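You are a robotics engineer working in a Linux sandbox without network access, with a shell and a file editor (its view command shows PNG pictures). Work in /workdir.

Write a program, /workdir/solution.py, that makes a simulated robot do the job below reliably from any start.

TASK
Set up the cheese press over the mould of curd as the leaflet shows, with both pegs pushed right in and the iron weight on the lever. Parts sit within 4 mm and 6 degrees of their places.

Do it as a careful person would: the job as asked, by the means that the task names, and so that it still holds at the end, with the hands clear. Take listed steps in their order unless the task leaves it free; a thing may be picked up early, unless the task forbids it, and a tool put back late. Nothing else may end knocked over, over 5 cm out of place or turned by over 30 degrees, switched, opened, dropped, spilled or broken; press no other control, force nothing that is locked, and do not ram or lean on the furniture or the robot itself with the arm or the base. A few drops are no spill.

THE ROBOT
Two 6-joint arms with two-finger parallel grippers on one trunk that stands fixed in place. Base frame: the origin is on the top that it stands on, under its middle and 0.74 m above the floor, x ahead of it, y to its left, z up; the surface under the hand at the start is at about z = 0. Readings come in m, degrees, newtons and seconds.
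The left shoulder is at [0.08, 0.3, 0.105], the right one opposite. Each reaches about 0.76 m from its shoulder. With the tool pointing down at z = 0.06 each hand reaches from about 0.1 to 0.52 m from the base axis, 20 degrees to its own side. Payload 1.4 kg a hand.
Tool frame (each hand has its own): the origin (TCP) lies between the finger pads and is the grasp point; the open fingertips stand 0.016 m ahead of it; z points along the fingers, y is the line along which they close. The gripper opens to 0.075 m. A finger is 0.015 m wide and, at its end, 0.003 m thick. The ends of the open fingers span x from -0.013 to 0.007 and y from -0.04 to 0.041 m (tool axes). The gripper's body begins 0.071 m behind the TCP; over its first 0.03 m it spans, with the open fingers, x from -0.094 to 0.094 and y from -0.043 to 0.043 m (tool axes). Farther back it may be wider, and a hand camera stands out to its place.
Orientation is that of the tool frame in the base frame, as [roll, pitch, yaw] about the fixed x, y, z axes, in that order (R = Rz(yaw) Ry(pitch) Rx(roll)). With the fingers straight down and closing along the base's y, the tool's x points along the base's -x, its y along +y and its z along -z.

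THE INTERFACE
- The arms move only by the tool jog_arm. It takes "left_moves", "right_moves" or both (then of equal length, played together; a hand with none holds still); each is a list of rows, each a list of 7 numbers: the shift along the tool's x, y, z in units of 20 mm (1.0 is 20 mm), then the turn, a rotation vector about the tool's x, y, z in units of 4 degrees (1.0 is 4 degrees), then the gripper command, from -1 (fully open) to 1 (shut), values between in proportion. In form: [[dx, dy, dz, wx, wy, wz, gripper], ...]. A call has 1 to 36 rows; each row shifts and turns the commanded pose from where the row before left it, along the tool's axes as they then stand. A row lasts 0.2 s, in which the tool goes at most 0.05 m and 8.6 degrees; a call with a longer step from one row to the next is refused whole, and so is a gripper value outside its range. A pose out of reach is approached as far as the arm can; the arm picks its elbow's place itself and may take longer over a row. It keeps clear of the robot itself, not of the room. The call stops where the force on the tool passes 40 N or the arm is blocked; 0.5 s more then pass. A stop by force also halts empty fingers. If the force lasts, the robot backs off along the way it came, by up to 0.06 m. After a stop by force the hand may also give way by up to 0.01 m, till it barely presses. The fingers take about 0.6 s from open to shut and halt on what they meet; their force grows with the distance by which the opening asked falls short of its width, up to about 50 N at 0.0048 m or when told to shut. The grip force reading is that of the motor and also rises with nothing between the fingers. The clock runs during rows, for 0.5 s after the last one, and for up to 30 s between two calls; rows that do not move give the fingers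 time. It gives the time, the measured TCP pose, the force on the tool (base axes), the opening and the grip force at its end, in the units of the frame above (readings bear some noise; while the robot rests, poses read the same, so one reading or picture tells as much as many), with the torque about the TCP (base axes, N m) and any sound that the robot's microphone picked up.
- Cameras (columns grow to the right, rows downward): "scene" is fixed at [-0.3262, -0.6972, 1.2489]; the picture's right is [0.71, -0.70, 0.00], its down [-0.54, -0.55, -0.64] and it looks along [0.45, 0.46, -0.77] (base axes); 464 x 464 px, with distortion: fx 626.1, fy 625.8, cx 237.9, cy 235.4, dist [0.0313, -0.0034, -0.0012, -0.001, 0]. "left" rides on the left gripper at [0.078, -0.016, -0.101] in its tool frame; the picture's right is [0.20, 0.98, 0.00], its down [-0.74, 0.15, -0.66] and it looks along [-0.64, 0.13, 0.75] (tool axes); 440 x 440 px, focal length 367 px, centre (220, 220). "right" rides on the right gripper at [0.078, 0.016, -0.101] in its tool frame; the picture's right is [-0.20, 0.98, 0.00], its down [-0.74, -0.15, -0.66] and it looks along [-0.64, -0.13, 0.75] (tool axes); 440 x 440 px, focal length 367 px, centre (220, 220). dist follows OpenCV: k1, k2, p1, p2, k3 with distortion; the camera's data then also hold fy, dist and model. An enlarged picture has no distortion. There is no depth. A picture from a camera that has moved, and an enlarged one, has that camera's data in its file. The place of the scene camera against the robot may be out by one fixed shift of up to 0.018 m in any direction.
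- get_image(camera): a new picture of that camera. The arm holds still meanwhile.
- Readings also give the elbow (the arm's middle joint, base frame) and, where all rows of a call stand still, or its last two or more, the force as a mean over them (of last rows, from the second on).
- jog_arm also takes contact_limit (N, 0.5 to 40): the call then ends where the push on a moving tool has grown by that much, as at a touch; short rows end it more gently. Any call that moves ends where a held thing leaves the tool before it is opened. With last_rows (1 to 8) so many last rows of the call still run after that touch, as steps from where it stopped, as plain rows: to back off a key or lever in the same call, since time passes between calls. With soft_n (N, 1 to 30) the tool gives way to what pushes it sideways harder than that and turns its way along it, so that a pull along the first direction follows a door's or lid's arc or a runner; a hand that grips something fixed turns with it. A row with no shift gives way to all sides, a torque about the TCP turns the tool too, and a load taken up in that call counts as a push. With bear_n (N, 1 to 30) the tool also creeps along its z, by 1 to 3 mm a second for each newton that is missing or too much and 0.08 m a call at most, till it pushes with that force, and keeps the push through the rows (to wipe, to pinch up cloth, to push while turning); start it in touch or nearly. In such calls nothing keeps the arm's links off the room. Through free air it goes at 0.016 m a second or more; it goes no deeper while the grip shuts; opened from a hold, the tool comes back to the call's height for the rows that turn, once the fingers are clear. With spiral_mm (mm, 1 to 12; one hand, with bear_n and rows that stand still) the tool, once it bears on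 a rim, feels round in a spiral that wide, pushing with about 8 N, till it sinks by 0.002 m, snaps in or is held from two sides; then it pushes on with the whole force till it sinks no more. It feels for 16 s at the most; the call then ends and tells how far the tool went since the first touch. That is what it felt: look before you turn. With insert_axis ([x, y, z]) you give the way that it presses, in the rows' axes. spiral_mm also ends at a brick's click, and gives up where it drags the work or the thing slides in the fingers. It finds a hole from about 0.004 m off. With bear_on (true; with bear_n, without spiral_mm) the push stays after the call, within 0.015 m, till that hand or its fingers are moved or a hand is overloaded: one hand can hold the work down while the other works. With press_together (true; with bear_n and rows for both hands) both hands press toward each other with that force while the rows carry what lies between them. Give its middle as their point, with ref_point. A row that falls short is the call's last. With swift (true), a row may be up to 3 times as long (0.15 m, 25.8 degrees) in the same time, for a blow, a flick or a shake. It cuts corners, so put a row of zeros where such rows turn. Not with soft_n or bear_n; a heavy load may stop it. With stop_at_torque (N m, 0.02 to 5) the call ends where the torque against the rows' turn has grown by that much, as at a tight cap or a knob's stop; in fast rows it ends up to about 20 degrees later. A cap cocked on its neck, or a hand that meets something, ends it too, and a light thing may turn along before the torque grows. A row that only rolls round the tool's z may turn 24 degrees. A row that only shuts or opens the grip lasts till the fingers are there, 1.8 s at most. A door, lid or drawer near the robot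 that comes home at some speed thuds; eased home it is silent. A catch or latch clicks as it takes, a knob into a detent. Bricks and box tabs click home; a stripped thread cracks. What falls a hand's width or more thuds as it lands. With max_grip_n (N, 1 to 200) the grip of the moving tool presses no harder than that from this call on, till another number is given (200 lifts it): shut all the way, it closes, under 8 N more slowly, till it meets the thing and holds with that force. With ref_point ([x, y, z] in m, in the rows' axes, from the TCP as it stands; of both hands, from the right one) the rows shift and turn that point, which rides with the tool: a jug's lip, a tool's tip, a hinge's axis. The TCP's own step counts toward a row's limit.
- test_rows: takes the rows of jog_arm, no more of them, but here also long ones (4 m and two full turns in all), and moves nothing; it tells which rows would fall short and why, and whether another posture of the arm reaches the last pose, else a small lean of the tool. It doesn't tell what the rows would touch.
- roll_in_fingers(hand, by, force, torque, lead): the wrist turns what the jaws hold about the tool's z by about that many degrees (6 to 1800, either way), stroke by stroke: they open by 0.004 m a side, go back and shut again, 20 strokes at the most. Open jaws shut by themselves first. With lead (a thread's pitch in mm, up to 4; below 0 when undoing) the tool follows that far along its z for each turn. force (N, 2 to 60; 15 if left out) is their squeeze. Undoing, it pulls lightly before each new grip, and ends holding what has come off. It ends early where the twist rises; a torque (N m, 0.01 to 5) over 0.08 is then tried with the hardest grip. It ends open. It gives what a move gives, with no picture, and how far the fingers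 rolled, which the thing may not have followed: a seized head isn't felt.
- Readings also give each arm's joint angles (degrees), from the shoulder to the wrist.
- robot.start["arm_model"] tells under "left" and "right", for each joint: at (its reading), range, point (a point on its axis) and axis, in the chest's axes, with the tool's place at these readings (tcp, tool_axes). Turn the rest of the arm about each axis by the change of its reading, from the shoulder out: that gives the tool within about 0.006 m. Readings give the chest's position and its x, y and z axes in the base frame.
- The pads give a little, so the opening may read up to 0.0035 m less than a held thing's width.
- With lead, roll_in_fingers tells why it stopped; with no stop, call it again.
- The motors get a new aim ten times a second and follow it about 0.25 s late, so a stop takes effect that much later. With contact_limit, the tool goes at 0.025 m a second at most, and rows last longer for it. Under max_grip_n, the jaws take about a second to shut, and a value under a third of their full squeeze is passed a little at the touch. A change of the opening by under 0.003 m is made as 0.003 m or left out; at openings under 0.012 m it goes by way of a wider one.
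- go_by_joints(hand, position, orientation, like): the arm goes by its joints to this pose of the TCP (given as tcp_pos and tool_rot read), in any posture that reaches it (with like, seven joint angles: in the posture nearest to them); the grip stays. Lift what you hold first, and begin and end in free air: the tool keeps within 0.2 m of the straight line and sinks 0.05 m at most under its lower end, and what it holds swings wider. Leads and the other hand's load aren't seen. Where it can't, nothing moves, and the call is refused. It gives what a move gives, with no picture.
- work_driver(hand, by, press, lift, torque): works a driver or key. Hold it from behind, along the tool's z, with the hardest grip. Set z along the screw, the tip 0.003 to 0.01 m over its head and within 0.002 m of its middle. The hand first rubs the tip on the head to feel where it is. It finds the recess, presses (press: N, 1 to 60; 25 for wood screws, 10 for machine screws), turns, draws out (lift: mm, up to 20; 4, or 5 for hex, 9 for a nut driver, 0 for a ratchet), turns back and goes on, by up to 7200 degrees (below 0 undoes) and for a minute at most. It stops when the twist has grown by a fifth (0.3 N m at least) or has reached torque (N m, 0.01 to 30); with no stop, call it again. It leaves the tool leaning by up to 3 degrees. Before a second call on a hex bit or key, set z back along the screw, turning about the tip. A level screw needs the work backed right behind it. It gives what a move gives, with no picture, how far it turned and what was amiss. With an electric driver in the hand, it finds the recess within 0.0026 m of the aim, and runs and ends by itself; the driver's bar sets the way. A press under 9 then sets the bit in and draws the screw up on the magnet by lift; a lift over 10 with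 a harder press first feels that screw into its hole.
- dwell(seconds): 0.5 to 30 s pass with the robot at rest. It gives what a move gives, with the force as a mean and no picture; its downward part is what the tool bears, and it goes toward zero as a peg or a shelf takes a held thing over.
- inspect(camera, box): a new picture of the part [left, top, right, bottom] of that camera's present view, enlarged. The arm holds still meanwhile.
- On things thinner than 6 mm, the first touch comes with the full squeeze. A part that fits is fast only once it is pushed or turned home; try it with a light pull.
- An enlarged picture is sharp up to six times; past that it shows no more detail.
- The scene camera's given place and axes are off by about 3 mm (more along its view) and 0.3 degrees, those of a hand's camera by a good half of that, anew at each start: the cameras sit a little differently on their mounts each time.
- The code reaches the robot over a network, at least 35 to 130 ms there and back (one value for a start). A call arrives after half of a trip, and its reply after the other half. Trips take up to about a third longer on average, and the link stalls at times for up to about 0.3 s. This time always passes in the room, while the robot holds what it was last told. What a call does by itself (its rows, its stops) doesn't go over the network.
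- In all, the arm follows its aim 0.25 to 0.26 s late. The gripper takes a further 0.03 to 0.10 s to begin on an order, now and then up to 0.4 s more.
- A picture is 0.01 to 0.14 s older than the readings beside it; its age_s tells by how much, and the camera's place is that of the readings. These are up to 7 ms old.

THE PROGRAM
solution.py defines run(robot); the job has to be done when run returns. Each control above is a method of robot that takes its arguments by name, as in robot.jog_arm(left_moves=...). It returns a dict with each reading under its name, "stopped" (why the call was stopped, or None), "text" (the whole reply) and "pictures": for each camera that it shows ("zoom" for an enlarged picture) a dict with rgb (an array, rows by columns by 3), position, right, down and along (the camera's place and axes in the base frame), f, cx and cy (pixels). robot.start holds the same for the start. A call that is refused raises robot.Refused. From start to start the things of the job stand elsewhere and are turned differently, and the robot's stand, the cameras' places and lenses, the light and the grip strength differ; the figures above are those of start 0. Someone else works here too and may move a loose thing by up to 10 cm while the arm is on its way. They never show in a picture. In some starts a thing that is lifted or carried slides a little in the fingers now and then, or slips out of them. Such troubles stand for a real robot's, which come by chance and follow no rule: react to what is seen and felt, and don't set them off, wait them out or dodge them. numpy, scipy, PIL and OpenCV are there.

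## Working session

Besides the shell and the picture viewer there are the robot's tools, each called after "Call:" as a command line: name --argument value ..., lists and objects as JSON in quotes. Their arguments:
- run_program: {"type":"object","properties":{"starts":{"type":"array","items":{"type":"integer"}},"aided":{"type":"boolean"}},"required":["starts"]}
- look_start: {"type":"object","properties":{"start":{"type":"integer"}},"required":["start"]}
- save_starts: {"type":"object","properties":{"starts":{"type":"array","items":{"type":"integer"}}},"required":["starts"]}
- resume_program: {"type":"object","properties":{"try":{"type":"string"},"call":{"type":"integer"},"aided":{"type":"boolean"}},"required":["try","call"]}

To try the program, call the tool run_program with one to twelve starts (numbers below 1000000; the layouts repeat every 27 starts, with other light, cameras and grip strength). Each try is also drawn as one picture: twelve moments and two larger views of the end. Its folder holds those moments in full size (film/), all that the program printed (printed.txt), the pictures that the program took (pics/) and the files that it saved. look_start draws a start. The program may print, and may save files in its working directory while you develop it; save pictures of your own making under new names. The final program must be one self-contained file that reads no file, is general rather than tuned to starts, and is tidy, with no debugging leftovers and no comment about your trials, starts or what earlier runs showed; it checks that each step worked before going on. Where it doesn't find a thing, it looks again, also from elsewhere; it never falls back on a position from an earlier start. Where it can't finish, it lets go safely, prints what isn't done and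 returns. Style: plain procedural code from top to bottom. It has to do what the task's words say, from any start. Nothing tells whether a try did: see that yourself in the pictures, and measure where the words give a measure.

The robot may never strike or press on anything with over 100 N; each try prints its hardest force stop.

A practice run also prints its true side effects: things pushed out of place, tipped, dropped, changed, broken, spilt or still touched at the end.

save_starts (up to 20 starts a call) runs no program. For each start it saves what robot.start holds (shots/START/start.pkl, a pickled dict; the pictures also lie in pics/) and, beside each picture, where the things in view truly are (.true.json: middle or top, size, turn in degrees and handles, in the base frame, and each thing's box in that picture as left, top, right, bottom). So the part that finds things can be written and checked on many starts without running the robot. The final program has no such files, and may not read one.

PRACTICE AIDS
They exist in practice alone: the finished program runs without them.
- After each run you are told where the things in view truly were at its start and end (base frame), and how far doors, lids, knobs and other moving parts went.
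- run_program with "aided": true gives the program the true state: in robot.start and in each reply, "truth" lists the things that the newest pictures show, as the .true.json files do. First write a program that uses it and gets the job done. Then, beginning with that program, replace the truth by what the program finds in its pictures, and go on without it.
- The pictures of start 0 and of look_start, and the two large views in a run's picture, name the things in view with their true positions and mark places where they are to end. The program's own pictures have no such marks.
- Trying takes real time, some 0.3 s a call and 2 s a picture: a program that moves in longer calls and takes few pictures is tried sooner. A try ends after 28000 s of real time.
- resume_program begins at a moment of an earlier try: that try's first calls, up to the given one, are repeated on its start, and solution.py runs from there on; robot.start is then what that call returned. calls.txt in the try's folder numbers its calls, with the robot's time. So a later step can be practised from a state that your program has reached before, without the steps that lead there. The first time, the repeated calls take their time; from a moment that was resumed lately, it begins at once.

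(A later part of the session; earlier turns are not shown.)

View /workdir/v/a.png

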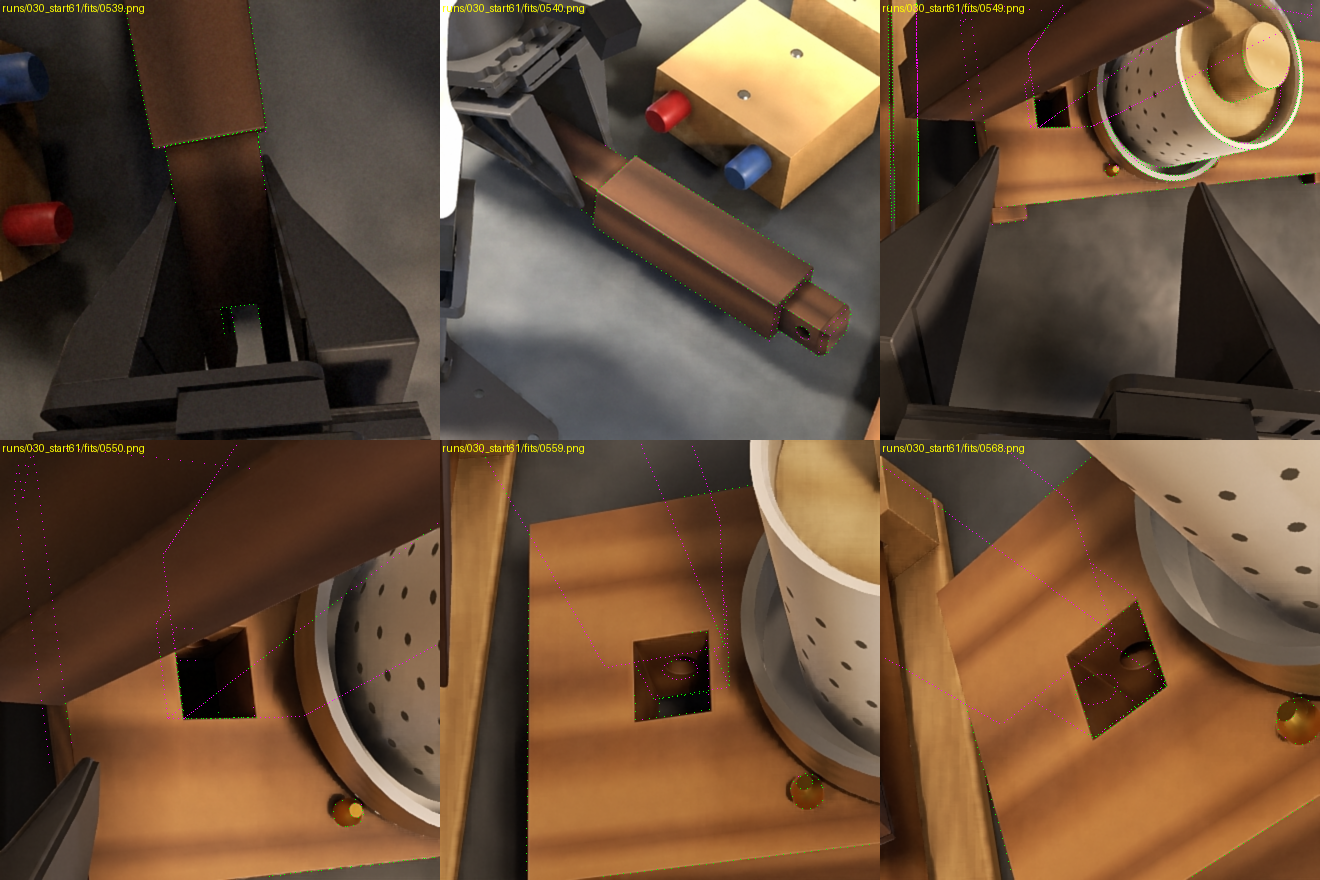

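```bash
cd /workdir && cat src/p4_fitting.py
```

```text
# ---------------------------------------------------------------- fitting shapes to pictures

WARMTH = {"wood": 2, "dark": 2, "pale": 2, "cream": 2, "brass": 3, "red": 2, "blue": -2}
LIGHTNESS = {"white": 1, "paper": 1, "table": 0}


def all_edges(solids):
    """Rows of (start, end, normal, normal), and which of them belong to holes."""
    cuts = {id(cut): cut for solid in solids for cut in solid["cuts"]}
    edges = [solid["edges"] for solid in solids] + [cut["edges"] for cut in cuts.values()]
    hollow = np.repeat(np.arange(len(edges)) >= len(solids), [len(e) for e in edges])
    return np.vstack(edges), hollow


def make_view(picture):
    rgb = picture["rgb"].astype(np.float32)
    log = np.log(cv2.GaussianBlur(rgb, (0, 0), 0.8) + 12)
    return {"rgb": cv2.GaussianBlur(rgb, (0, 0), 0.6), "f": picture["f"], "size": len(rgb),
            "centre": np.array([picture["cx"], picture["cy"]]) - 0.5, "maps": {},
            "tones": np.dstack([log.mean(2), log[..., 0] - log[..., 2], log[..., 0] - log[..., 1]])}


def pixels(view, points):
    return points[..., :2] / np.maximum(points[..., 2:], 1e-3) * view["f"] + view["centre"]


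def rays_through(view, uv):
    return np.c_[(uv - view["centre"]) / view["f"], np.ones(len(uv))]


def in_frame(view, uv, border=3):
    return ((uv > border) & (uv < view["size"] - 1 - border)).all(-1)


def cast(scenery, rays):
    """Depth, stuff and name of what each ray from the camera meets first."""
    depth = np.full(len(rays), 9.0)
    stuff = np.full(len(rays), "", object)
    owner = np.full(len(rays), "", object)
    ways = unit(rays)
    for name, solids, T in scenery:
        back = inverse(T)
        for solid in solids:
            middle = apply(T, solid["middle"])
            aside = middle @ middle - np.maximum(ways @ middle, 0) ** 2
            near = np.flatnonzero(aside < solid["half"] @ solid["half"])
            if len(near):
                t = first_hit(solid, back[:3, 3], rays[near] @ T[:3, :3])
                hit = t < depth[near]
                depth[near[hit]], stuff[near[hit]], owner[near[hit]] = t[hit], solid["stuff"], name
    return depth, stuff, owner


def edge_marks(view, name, T, others, count, anywhere=False):
    """Points on the edges of a part that the camera can see, with the contrast due there."""
    edges, hollow = EDGES[name]
    sight = inverse(T)[:3, 3] - edges[:, :2].mean(1)
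    facing = np.einsum("ijk,ik->ij", edges[:, 2:], sight) > 0
    sharp = (edges[:, 2] * edges[:, 3]).sum(1) < 0.84
    use = np.where(hollow, sharp, (facing[:, 0] != facing[:, 1]) | (sharp & facing[:, 0]))
    ends = apply(T, edges[:, :2])
    use &= ends[..., 2].max(1) > 0.03
    length = use * view["f"] / np.maximum(ends[..., 2].mean(1), 0.05) * np.linalg.norm(
        np.cross(ends[:, 1] - ends[:, 0], unit(ends.mean(1))), axis=1)
    total = np.r_[0, np.cumsum(length)]
    stations = np.arange(0.7, total[-1], 1.5)
    index = np.searchsorted(total, stations) - 1
    share = (stations - total[index]) / length[index]
    X = ends[index, 0] + share[:, None] * (ends[index, 1] - ends[index, 0])
    keep = np.flatnonzero((X[:, 2] > 0.03) & (anywhere | in_frame(view, pixels(view, X))))
    stride = len(keep) // (2 * count) + 1
    keep = keep[::stride]
    index, share, X = index[keep], share[keep], X[keep]
    uv = pixels(view, X)
    tangent = unit(pixels(view, X + 1e-4 * unit(ends[index, 1] - ends[index, 0])) - uv)
    normal = tangent[:, ::-1] * [1, -1]
    rays = rays_through(view, np.vstack([uv - normal, uv, uv + normal]))
    depth, stuff, owner = (a.reshape(3, -1) for a in cast(others + [(name, SHAPES[name], T)], rays))
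    bend = abs((X[:, 2] / np.maximum(depth[::2], MM)).sum(0) - 2) * view["f"]
    mine = owner[::2] == name
    seen = (depth[1] > X[:, 2] - 0.001) & mine.any(0) & (bend > 0.05)
    seen &= (mine | (depth[::2] > X[:, 2] - 0.004)).all(0)
    warm = np.array([WARMTH.get(b, 0) - WARMTH.get(a, 0) for a, b in stuff[::2].T])
    light = np.array([LIGHTNESS.get(b, np.nan) - LIGHTNESS.get(a, np.nan) for a, b in stuff[::2].T])
    kind = np.where(abs(warm) > 1, 1, np.where(abs(light) > 0, 2, 0))
    flip = np.where(kind == 1, warm < 0, (kind == 2) & (light < 0))
    marks = {"X": X, "normal": np.where(flip[:, None], -normal, normal), "kind": kind,
             "index": index, "share": share,  # DEV
             "outline": mine[0] != mine[1], "length": np.full(len(X), 1.5 * stride),
             "outward": np.where(flip, -1, 1) * (mine[0] * 1 - mine[1])}
    return {key: value[seen] for key, value in marks.items()}


def edge_maps(view, blur):
    """Edge directions as complex pictures: any edge, toward warm, toward light."""
    if 0 not in view["maps"]:
        tones = view["tones"]
        g = (cv2.Sobel(tones, -1, 1, 0) + 1j * cv2.Sobel(tones, -1, 0, 1)) / 8
        power = abs(g[..., 0]) ** 2 + 0.5 * abs(g[..., 1]) ** 2
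        maps = [(g[..., 0] ** 2 + 0.5 * g[..., 1] ** 2) / (power + 0.035 ** 2),
                g[..., 1] / np.hypot(abs(g[..., 1]), 0.07),
                g[..., 0] / np.hypot(abs(g[..., 0]), 0.07)]
        view["maps"][0] = np.array(maps, np.complex64)
    if blur not in view["maps"]:
        maps = view["maps"][0].view(np.float32).reshape(3, view["size"], -1, 2)
        maps = np.array([cv2.GaussianBlur(m, (0, 0), blur) for m in maps]).view(np.complex64)[..., 0]
        maps *= np.hypot(1, 0.7 * blur)
        maps[:, [0, -1]] = maps[:, :, [0, -1]] = 0
        view["maps"][blur] = maps
    return view["maps"][blur]


def edge_support(view, marks, uv, blur):
    """How well the picture's edges agree with each of the marks, if they fall at uv."""
    way = marks["normal"] @ [1, -1j]
    way = np.where(marks["kind"] == 0, way ** 2 * np.where(marks["outline"], 1, 0.6), way)
    u, v = np.moveaxis(np.clip(uv + 0.5, 0, view["size"] - 1).astype(int), -1, 0)
    return np.minimum((edge_maps(view, blur)[marks["kind"], v, u] * way).real, 1)


def pixel_motion(view, T, X):
    """How the pixels of points X move with a small twist of the part at T."""
    local = apply(inverse(T), X)
    motion = np.concatenate([np.broadcast_to(np.eye(3), (len(X), 3, 3)),
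                             np.cross(np.eye(3), local[:, None])], 1) @ T[:3, :3].T
    slope = X[:, None, :2] / X[:, None, 2:]
    return (motion[..., :2] - slope * motion[..., 2:]) * view["f"] / X[:, None, 2:]


def coarse_twists(view, marks, T, root, rng):
    """The likeliest twists (in units of root's columns) that lay the marks on edges."""
    motion = np.einsum("nik,ij->jnk", pixel_motion(view, T, marks["X"]), root).reshape(6, -1)
    basis, reach, _ = np.linalg.svd(motion, full_matrices=False)
    reach = reach / np.sqrt(len(marks["X"]))
    uv = pixels(view, marks["X"])
    blurs = [b for b in (12, 8, 5, 3, 2, 1.2) if b < max(reach[0] / 2.5, 1.3)][-5:]
    z = rng.normal(size=(2500 if len(blurs) > 1 else 500, 6)) * np.where(reach > blurs[0] / 2, 1.3, 0)
    z[0] = 0
    for step, blur in enumerate(np.repeat(blurs, 2)):
        moved = uv + (z @ basis.T @ motion).reshape(len(z), -1, 2)
        score = edge_support(view, marks, moved, blur).mean(1) - 0.006 * (z ** 2).sum(1)
        order = np.argsort(-score)[:40]
        best = z[order]
        jitter = np.minimum(0.6, (0.8 if step % 2 else 1.2) * blur / np.maximum(reach, 1e-6))
        z = np.vstack([best, best[(rng.random(600) ** 2 * 40).astype(int)]
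                       + rng.normal(size=(600, 6)) * jitter * rng.random((600, 1))])
    apart = np.linalg.norm((best - best[0]) * reach, axis=1) > 3
    return np.vstack([best[:1], best[apart][:1]]) @ basis.T


def edge_offsets(view, marks, span):
    """The offsets and strengths of the picture's edges across each mark."""
    steps = np.arange(-span - 2, span + 2.1, 0.5)
    normal = marks["normal"][:, None, None]
    uv = (pixels(view, marks["X"])[:, None, None] + steps[:, None, None] * normal
          + np.array([-1.3, 0, 1.3])[:, None] * normal[..., ::-1] * [1, -1]).astype(np.float32)
    rgb, tones = (cv2.remap(view[key], uv.reshape(len(uv), -1, 2), None, cv2.INTER_CUBIC,
                            borderMode=cv2.BORDER_REPLICATE).reshape(len(uv), -1, 3, 3).mean(2)
                  for key in ("rgb", "tones"))
    slope = np.linalg.norm(rgb[:, 2:] - rgb[:, :-2], axis=2)
    before, here, after = slope[:, 2:-4], slope[:, 3:-3], slope[:, 4:-2]
    peak = (here >= before) & (here > after)
    offset = steps[4:-4] + 0.25 * (after - before) / np.maximum(2 * here - before - after, 1e-6)
    step = tones[:, 7:-1] - tones[:, 1:-7]
    plain = np.hypot(step[..., 0], 0.7 * step[..., 1])
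    kind = marks["kind"][:, None]
    size = np.where(kind == 1, np.maximum(step[..., 1] + 0.25 * abs(step[..., 0]), 0),
                    np.where(kind == 2, np.maximum(step[..., 0], 0), plain))
    strength = size ** 2 / (size ** 2 + np.where(kind == 0, 0.09, 0.16) ** 2)
    return np.where(peak, offset, 0), strength * peak


def settle(view, name, prior, root, z, others):
    """Refines a twist from the prior pose till the part's edges lie on the picture's."""
    for span, widths in ((5, (2.5, 1.8, 1.3)), (3, (1.2, 0.9, 0.8))):
        T = prior @ from_twist(root @ z[:6])
        marks = edge_marks(view, name, T, others, 260)
        if len(marks["X"]) < 12:
            return None
        scale = np.clip(0.0004 * view["f"] / marks["X"][:, 2].mean(), 1, 2)
        offset, strength = edge_offsets(view, marks, round(span * scale))
        rows = np.einsum("nik,nk->ni", pixel_motion(view, T, marks["X"]), marks["normal"])
        swell = marks["outward"] * np.hypot(0.3, 0.0002 * view["f"] / marks["X"][:, 2])
        A, start = np.c_[rows @ root, swell], np.r_[z[:6], 0]
        z = start
        noise = np.hypot(0.35, 0.00015 * view["f"] / marks["X"][:, 2])
        noise *= np.sqrt(max(len(A) / 25, 1))
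        for width in np.repeat(widths, 2) * scale:
            miss = offset - (A @ (z - start))[:, None]
            match = strength / (1 + (miss / width) ** 2) ** 2
            found = offset[np.arange(len(A)), match.argmax(1)]
            match = match.max(1)
            weight = match * np.where(marks["outline"], 1, 0.7) / noise ** 2
            z = np.linalg.solve(A.T * weight @ A + np.eye(7), A.T * weight @ (found + A @ start))
    worth = np.where(marks["outline"], 1, 0.4)
    due = marks["normal"].T * worth * marks["length"]
    by_direction = np.linalg.solve(due @ marks["normal"] + 15 * np.eye(2), due * match @ marks["normal"] + 9 * np.eye(2))
    return {"pose": prior @ from_twist(root @ z[:6]), "surprise": np.linalg.norm(z),
            "middle": apply(inverse(T), marks["X"].mean(0)), "swell": swell * np.sqrt(weight),
            "extent": np.sqrt(marks["X"].var(0)[:2].sum()),
            "quality": match @ worth / worth.sum(), "length": marks["length"].sum(),
            "weakest": np.linalg.eigvals(by_direction).real.min(),
            "count": match.sum(),  # DEV
            "marks": marks, "found": found, "weight": weight, "about": T, "match": match,  # DEV
            "rows": rows * np.sqrt(weight)[:, None],
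            "values": (found + A @ start) * np.sqrt(weight)}


def fit_part(view, name, prior, spread, others, rng):
    """Fits a part near its prior pose in the camera's frame; None if too little shows."""
    values, vectors = np.linalg.eigh(spread)
    root = vectors * np.sqrt(np.maximum(values, 1e-14))
    marks = edge_marks(view, name, prior, others, 110)
    if len(marks["X"]) < 12:
        return None
    fits = [settle(view, name, prior, root, z, others)
            for z in coarse_twists(view, marks, prior, root, rng)]
    return max((f for f in fits if f), key=lambda f: f["quality"] - 0.004 * f["surprise"] ** 2,
               default=None)


def finger_solids(opening):
    levels = [(-61, -96, 24), (-47, -96, 24), (-38, -62, 19), (-15, -33, 9), (17, -6, 4)]
    solids = []
    for side in (1, -1):
        rings = [[(x, -0.5 * side, z), (8, -0.5 * side, z), (8, y * side, z), (x, y * side, z)][::side]
                 for z, x, y in levels]
        solids += [loft(rings[k:k + 2], "robot", at=shift(y=side * opening / 2)) for k in range(4)]
    return solids


HAND_SOLIDS = [box(-43, 0, -84, -56, 106, 126, "robot"), box(-44, 0, -200, -84, 64, 64, "robot")]
LINK_SOLIDS = {0: [box(10, 0, -105, 45, 100, 90, "robot")], 1: [box(0, 0, 0, 305, 85, 95, "robot")],
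               2: [box(-55, 0, -35, 285, 85, 85, "robot")], 3: [box(-30, 0, -30, 112, 140, 85, "robot")]}
STALK = [box(45, 0, -128, -94, 120, 60, "robot")]
TRUNK = [box(0, 0, 0, 110, 110, 110, "robot"),
         box(0, 0, 60, 590, 60, 60, "robot", at=spin(1, -0.29)),
         box(-120, 0, 540, 800, 170, 150, "robot")]
TABLE = [box(330, 0, -30, -0.3, 900, 2000, "table")]
EDGES = {name: all_edges(solids) for name, solids in SHAPES.items()}
# The dish's walls mirror what is round them, and the top of the follower's knob shows no rim.
EDGES["follower"] = tuple(part[EDGES["follower"][0][:, :2, 2].min(1) < 0.037] for part in EDGES["follower"])
EDGES["dish"] = tuple(part[EDGES["dish"][0][:, :2, 2].min(1) > 0.017] for part in EDGES["dish"])
```

```bash
cd /workdir && sed -n 110,345p src/p7_grasps.py
```

```text
    return np.where(scores.min(0) > 0, worth, 0)


def rate(w, hand, name, stations, rows, ends=1):
    """Scores grasps that pass through the stations, and finds the way back that is free
    at the first station or two."""
    table = GRASPS[name]
    space = dict(space_for(w, hand, name, alone=True), nimble=NIMBLE)

    def lowest(score, stations):
        for T in stations:
            live = np.flatnonzero(score > 0)
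            score[live] = np.minimum(score[live], reach_score(w, hand, T[live]))
        for T in stations:
            live = np.flatnonzero(score > 0)
            if len(live):
                free = room(dict(space, balls=table[hand][rows[live]]), reading_for(w, hand, T[live], 1))
                score[live] = np.minimum(score[live], (free - 0.002) / 0.016)
        return score

    score = lowest(np.ones(len(rows)), stations)
    ways = np.full((len(BACKS), len(rows)), -1.0)
    for k, back in enumerate(BACKS):
        wanted = (score > 0) & table["backs"][rows, k] & (ways.max(0) < 0.85 * score)
        away = [T @ shift(*share * back) for T in stations[:ends] for share in (0.5, 1)]
        ways[k] = lowest(np.where(wanted, score, -1), away) * (1 - 0.06 * k)
    return ways.max(0), ways.argmax(0)


def swept(w, hand, name, rows, stations):
    """For each grasp, the balls of the arm and the hand at all of the stations."""
    return np.concatenate([np.concatenate([arm_balls(links(hand, reading_for(w, hand, T, 1))),
                                           placed(T, GRASPS[name][hand][rows])], -2)
                           for T in stations], -2)


def with_backs(tools, back):
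    return [moved(tools, share * np.einsum("nij,nj->ni", tools[:, :3, :3], BACKS[back]))
            for share in (0, 0.5, 1)]


def ratings(w, hand, name, poses, held=None, ends=1, company=None):
    """For each grasp, or the one held, that takes a thing through these poses: the best score,
    its symmetry and its way back. It has to leave room for one of the postures in company."""
    S = symmetries(name)
    G, rows = (held["G"], held["row"]) if held else (GRASPS[name]["G"], np.arange(len(GRASPS[name]["G"])))
    stations, all_rows = [(T @ S[:, None] @ G).reshape(-1, 4, 4) for T in poses], np.tile(rows, len(S))
    score, back = rate(w, hand, name, stations, all_rows, ends)
    live = np.flatnonzero(score > 0)
    if company is not None and len(live):
        balls = swept(w, hand, name, all_rows[live], [stations[0][live], stations[-1][live]])
        fits = [np.minimum(other["value"], room_between(balls, other["balls"]) / 0.025 - 0.4)
                for other in company]
        score[live] = np.minimum(score[live], np.max(fits + [np.zeros(len(live))], 0))
    comfort = -abs(np.nan_to_num(joints_for(hand, stations[0]), nan=9) - PARK)[:, 4:].sum(1)
    best = np.where(score > 0, score + 0.05 * comfort, -9).reshape(len(S), -1).argmax(0)
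    chosen = best * len(rows) + np.arange(len(rows))
    return {"score": score[chosen], "turn": S[best], "back": back[chosen], "G": G, "row": rows}


def chosen_grasp(hand, rating, k):
    return {"hand": hand, "G": rating["turn"][k] @ rating["G"][k], "row": rating["row"][k],
            "back": rating["back"][k]}


def sliding_grasps(w, name, start, goal, hands=HANDS, count=24):
    """Grasps that move a thing from one place to a near one without lifting it; the best first."""
    grasps = []
    for hand in hands:
        rating = ratings(w, hand, name, [start, goal, between(start, goal, 0.5)], None, 2)
        order, values = shortlist(w, name, rating, count)
        grasps += [dict(chosen_grasp(hand, rating, k), value=value) for k, value in zip(order, values)]
    return sorted(grasps, key=lambda grasp: -grasp["value"])


def strain(name, T, G):
    """The twist of a thing's weight about the line of the pads, as a share of what they bear."""
    tools = T @ G
    lever = (T[..., :3, :] @ np.r_[MIDDLE[name], 1]) - tools[..., :3, 3]
    return NEWTONS[name] * abs((np.cross(lever, UP) * tools[..., :3, 1]).sum(-1)) / 0.15


def stations_for(w, name, in_air, count=1500):
    """Free poses for a thing: in the air between the arms, or on the table."""
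    rng = w["rng"]
    if in_air:
        T = np.tile(np.eye(4), (count, 1, 1))
        T[:, :3, :3] = Rotation.random(len(T), random_state=rng).as_matrix()
        T = moved(T @ shift(*-MIDDLE[name]), rng.uniform((0.22, -0.25, 0.14), (0.58, 0.25, 0.42), (len(T), 3)))
    else:
        rest = resting_pose(name)
        T = spin(2, rng.uniform(0, 2 * np.pi, count)) @ moved(rest, -apply(rest, MIDDLE[name]) * [1, 1, 0])
        T = moved(T, rng.uniform((0.1, -0.55, 0), (0.6, 0.55, 0), (len(T), 3)))
    boxes, robot = obstacles(things(w, name)), np.vstack([TRUNK_BALLS, *map(stand_balls, HANDS)])
    free = []
    for some in np.array_split(T, count // 200):
        balls = placed(some, part_balls(name))
        inside = np.minimum(balls[..., 1] - w["span"][0], w["span"][1] - balls[..., 1]) + 0.02
        floor = (balls[..., 2] - balls[..., 3] if in_air else inside).min(1)
        free += [np.minimum.reduce([room_to_things(balls, boxes), room_between(balls, robot) + 0.01, floor])]
    return T[np.concatenate(free) > (0.05 if in_air else 0.018)]


def shortlist(w, name, rating, count):
    value = rating["score"] * GRASPS[name]["merit"][rating["row"]]
    order = np.argsort(-value * w["rng"].uniform(0.4, 1, len(value)))[:count]
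    return order[value[order] > 0], value[order][value[order] > 0]


def best_station(w, name, giver, first, taker, last, in_air):
    """The best pose and pair of grasps for passing a thing on, or None."""
    table, rng, S = GRASPS[name], w["rng"], symmetries(name)
    stations = stations_for(w, name, in_air)
    choices = []
    for hand, rating, turns, count in ((giver, first, S if name in ROUND else S[:1], 40), (taker, last, S, 110)):
        order, value = shortlist(w, name, rating, 40)
        if not len(order) or not len(stations):
            return None
        i, j = np.divmod(rng.permutation(len(order) * len(turns)), len(turns))
        G, rows = turns[j] @ rating["G"][order[i]], rating["row"][order[i]]
        balls = placed(stations[0] @ G, table[hand][rows])
        keep = np.flatnonzero(in_air | (((balls[..., 2] - balls[..., 3]) * NIMBLE).min(1) > 0.005))[:count]
        if not len(keep):
            return None
        value = all_told(reach_score(w, hand, stations[:, None] @ G[keep]), value[i[keep]])
        value *= np.clip(1.2 - strain(name, stations[:, None], G[keep]), 0, 1)
        choices.append((order[i[keep]], G[keep], rows[keep], value))
    (one, G1, rows1, values1), (_, G2, rows2, values2) = choices
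    total = np.minimum(values1[:, :, None], values2[:, None]) * (1 + values1[:, :, None] * values2[:, None]) / 2
    if in_air:
        apart = room_between(placed(G1, table[giver][rows1])[:, None], placed(G2, table[taker][rows2]))
        total = np.minimum(total, apart / 0.02 - 0.3)
    total = (total * rng.uniform(0.7, 1, total.shape)).reshape(len(stations), -1)
    k = np.argsort(-total.max(1))[:150]
    a, b = np.divmod(total[k].argmax(1), len(G2))
    T, heights = stations[k], (0,) if in_air else (0, 0.03)
    tools = T @ G1[a], T @ G2[b]
    (score1, back1), (score2, back2) = (
        rate(w, hand, name, [moved(tool, height * UP) for height in heights], rows)
        for hand, tool, rows in zip((giver, taker), tools, (rows1[a], rows2[b])))
    value = np.minimum(all_told(values1[k, a], values2[k, b]), all_told(score1, score2))
    if in_air:
        ways = [swept(w, hand, name, rows, with_backs(tool, back)) for hand, tool, rows, back
                in zip((giver, taker), tools, (rows1[a], rows2[b]), (back1, back2))]
        count = ways[0].shape[1] // 3
        free = np.minimum(room_between(ways[0][:, :count], ways[1]), room_between(ways[0], ways[1][:, :count]))
        value = all_told(value, free / 0.02 - 0.3)
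    n = np.nan_to_num(value, nan=-1).argmax()
    if not value[n] > 0:
        return None
    return {"value": value[n], "first": one[a[n]], "station": T[n], "G": G1[a[n]],
            "in air": in_air, "back": back1[n],
            "next": {"hand": taker, "G": G2[b[n]], "row": rows2[b[n]], "back": back2[n]}}


def holder_of(w, name):
    parent, _ = w["frames"].get(name, (None, None))
    return parent if parent in HANDS else None


def first_grasps(w, name, way_out):
    """For each hand that could carry a thing: the rating of the grasps that pick it up."""
    holder = holder_of(w, name)
    if holder:
        return {holder: {"score": np.ones(1), "G": inverse(w["frames"][name][1])[None],
                         "row": np.array([w["grasp"][holder]["row"]])}}
    return {hand: ratings(w, hand, name, way_out) for hand in HANDS if not w["held"][hand]}


def ways_to_pass(w, name, firsts, lasts):
    """Routes by way of one station."""
    routes = []
    for giver, taker, in_air in itertools.product(firsts, lasts, (False, True)):
        if not in_air or (giver != taker and not stays_upright(w, name)):
            route = best_station(w, name, giver, firsts[giver], taker, lasts[taker], in_air)
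            routes += [dict(route, hand=giver)] if route else []
    return routes


def ways_to_pass_twice(w, name, firsts, lasts):
    """The first legs of routes by way of two stations."""
    G = GRASPS[name]["G"]
    every = {hand: {"score": np.ones(len(G)), "G": G, "row": np.arange(len(G))} for hand in lasts}
    routes = []
    for second in ways_to_pass(w, name, every, lasts) + ways_to_pass(w, name, every, lasts):
        middle = {"score": np.array([second["value"]]), "G": second["G"][None], "row": np.array([second["first"]])}
        routes += ways_to_pass(w, name, firsts, {second["hand"]: middle})
    return [dict(route, value=route["value"] / 2) for route in routes]


def plan_route(w, name, way_out, way_in, company):
    """How a thing gets from the poses of its way out to those of its way in: in one grasp, or by
    way of stations. None if it can't."""
    holder, firsts = holder_of(w, name), first_grasps(w, name, way_out)
    lasts = {hand: ratings(w, hand, name, way_in, company=company[hand])
             for hand in HANDS if w["held"][hand] in (None, name)}
    routes = []
    for hand, first in firsts.items():
        last = ratings(w, hand, name, way_in, first, company=company[hand]) if holder else lasts[hand]
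        value = all_told(first["score"], last["score"]) * GRASPS[name]["merit"][last["row"]]
        k = (value * w["rng"].uniform(0.97, 1, len(value))).argmax()
        routes.append({"value": value[k] * (4 if holder else 2), "hand": hand, "first": k,
                       "station": None, "G": last["turn"][k] @ last["G"][k], "back": last["back"][k]})
    if max(route["value"] for route in routes) < 0.6:
        routes += ways_to_pass(w, name, firsts, lasts)
    if max(route["value"] for route in routes) < 0.1:
        routes += ways_to_pass_twice(w, name, firsts, lasts)
    route = max(routes, key=lambda route: route["value"])
    if route["value"] <= 0:
        return None
    if not holder:
        route["pick"] = chosen_grasp(route["hand"], firsts[route["hand"]], route["first"])
    return route


def routes_to_table(w, name, way_out, count=1500, height=0.0):
    """Routes that take a thing to a free place on the table in one grasp; the best first."""
    stations, routes = moved(stations_for(w, name, False, count)[:400], height * UP), {}
    for hand, first in first_grasps(w, name, way_out).items():
        for k, worth in zip(*shortlist(w, name, first, 12)):
            pick = chosen_grasp(hand, first, k) if "turn" in first else None
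            S = symmetries(name)
            turns = S[w["rng"].integers(len(S), size=len(stations))]
            G = np.array([pick["G"]] * len(stations)) if pick else turns @ first["G"][k]
            tools = stations @ G
            score, back = rate(w, hand, name, [tools, moved(tools, 0.04 * UP)], first["row"][[k] * len(tools)])
            value = all_told(score, worth)
            for n in np.flatnonzero(score > 0):
                if value[n] > routes.get(n, {"value": 0})["value"]:
                    routes[n] = {"value": value[n], "pick": pick, "station": stations[n], "G": G[n],
                                 "in air": False, "back": back[n]}
    return sorted(routes.values(), key=lambda route: -route["value"])
```

```bash
cd /workdir && mkdir -p bak/src_0330 && cp src/*.py bak/src_0330/ && wc -l src/*.py
```

```text
   227 src/p1_geometry.py
    71 src/p2_shapes.py
   218 src/p3_paths.py
   243 src/p4_fitting.py
   333 src/p5_belief.py
   243 src/p6_motion.py
   341 src/p7_grasps.py
   253 src/p8_plans.py
   463 src/p8b_search.py
   570 src/p9_job.py
   165 src/pz_dev.py
  3127 total
```

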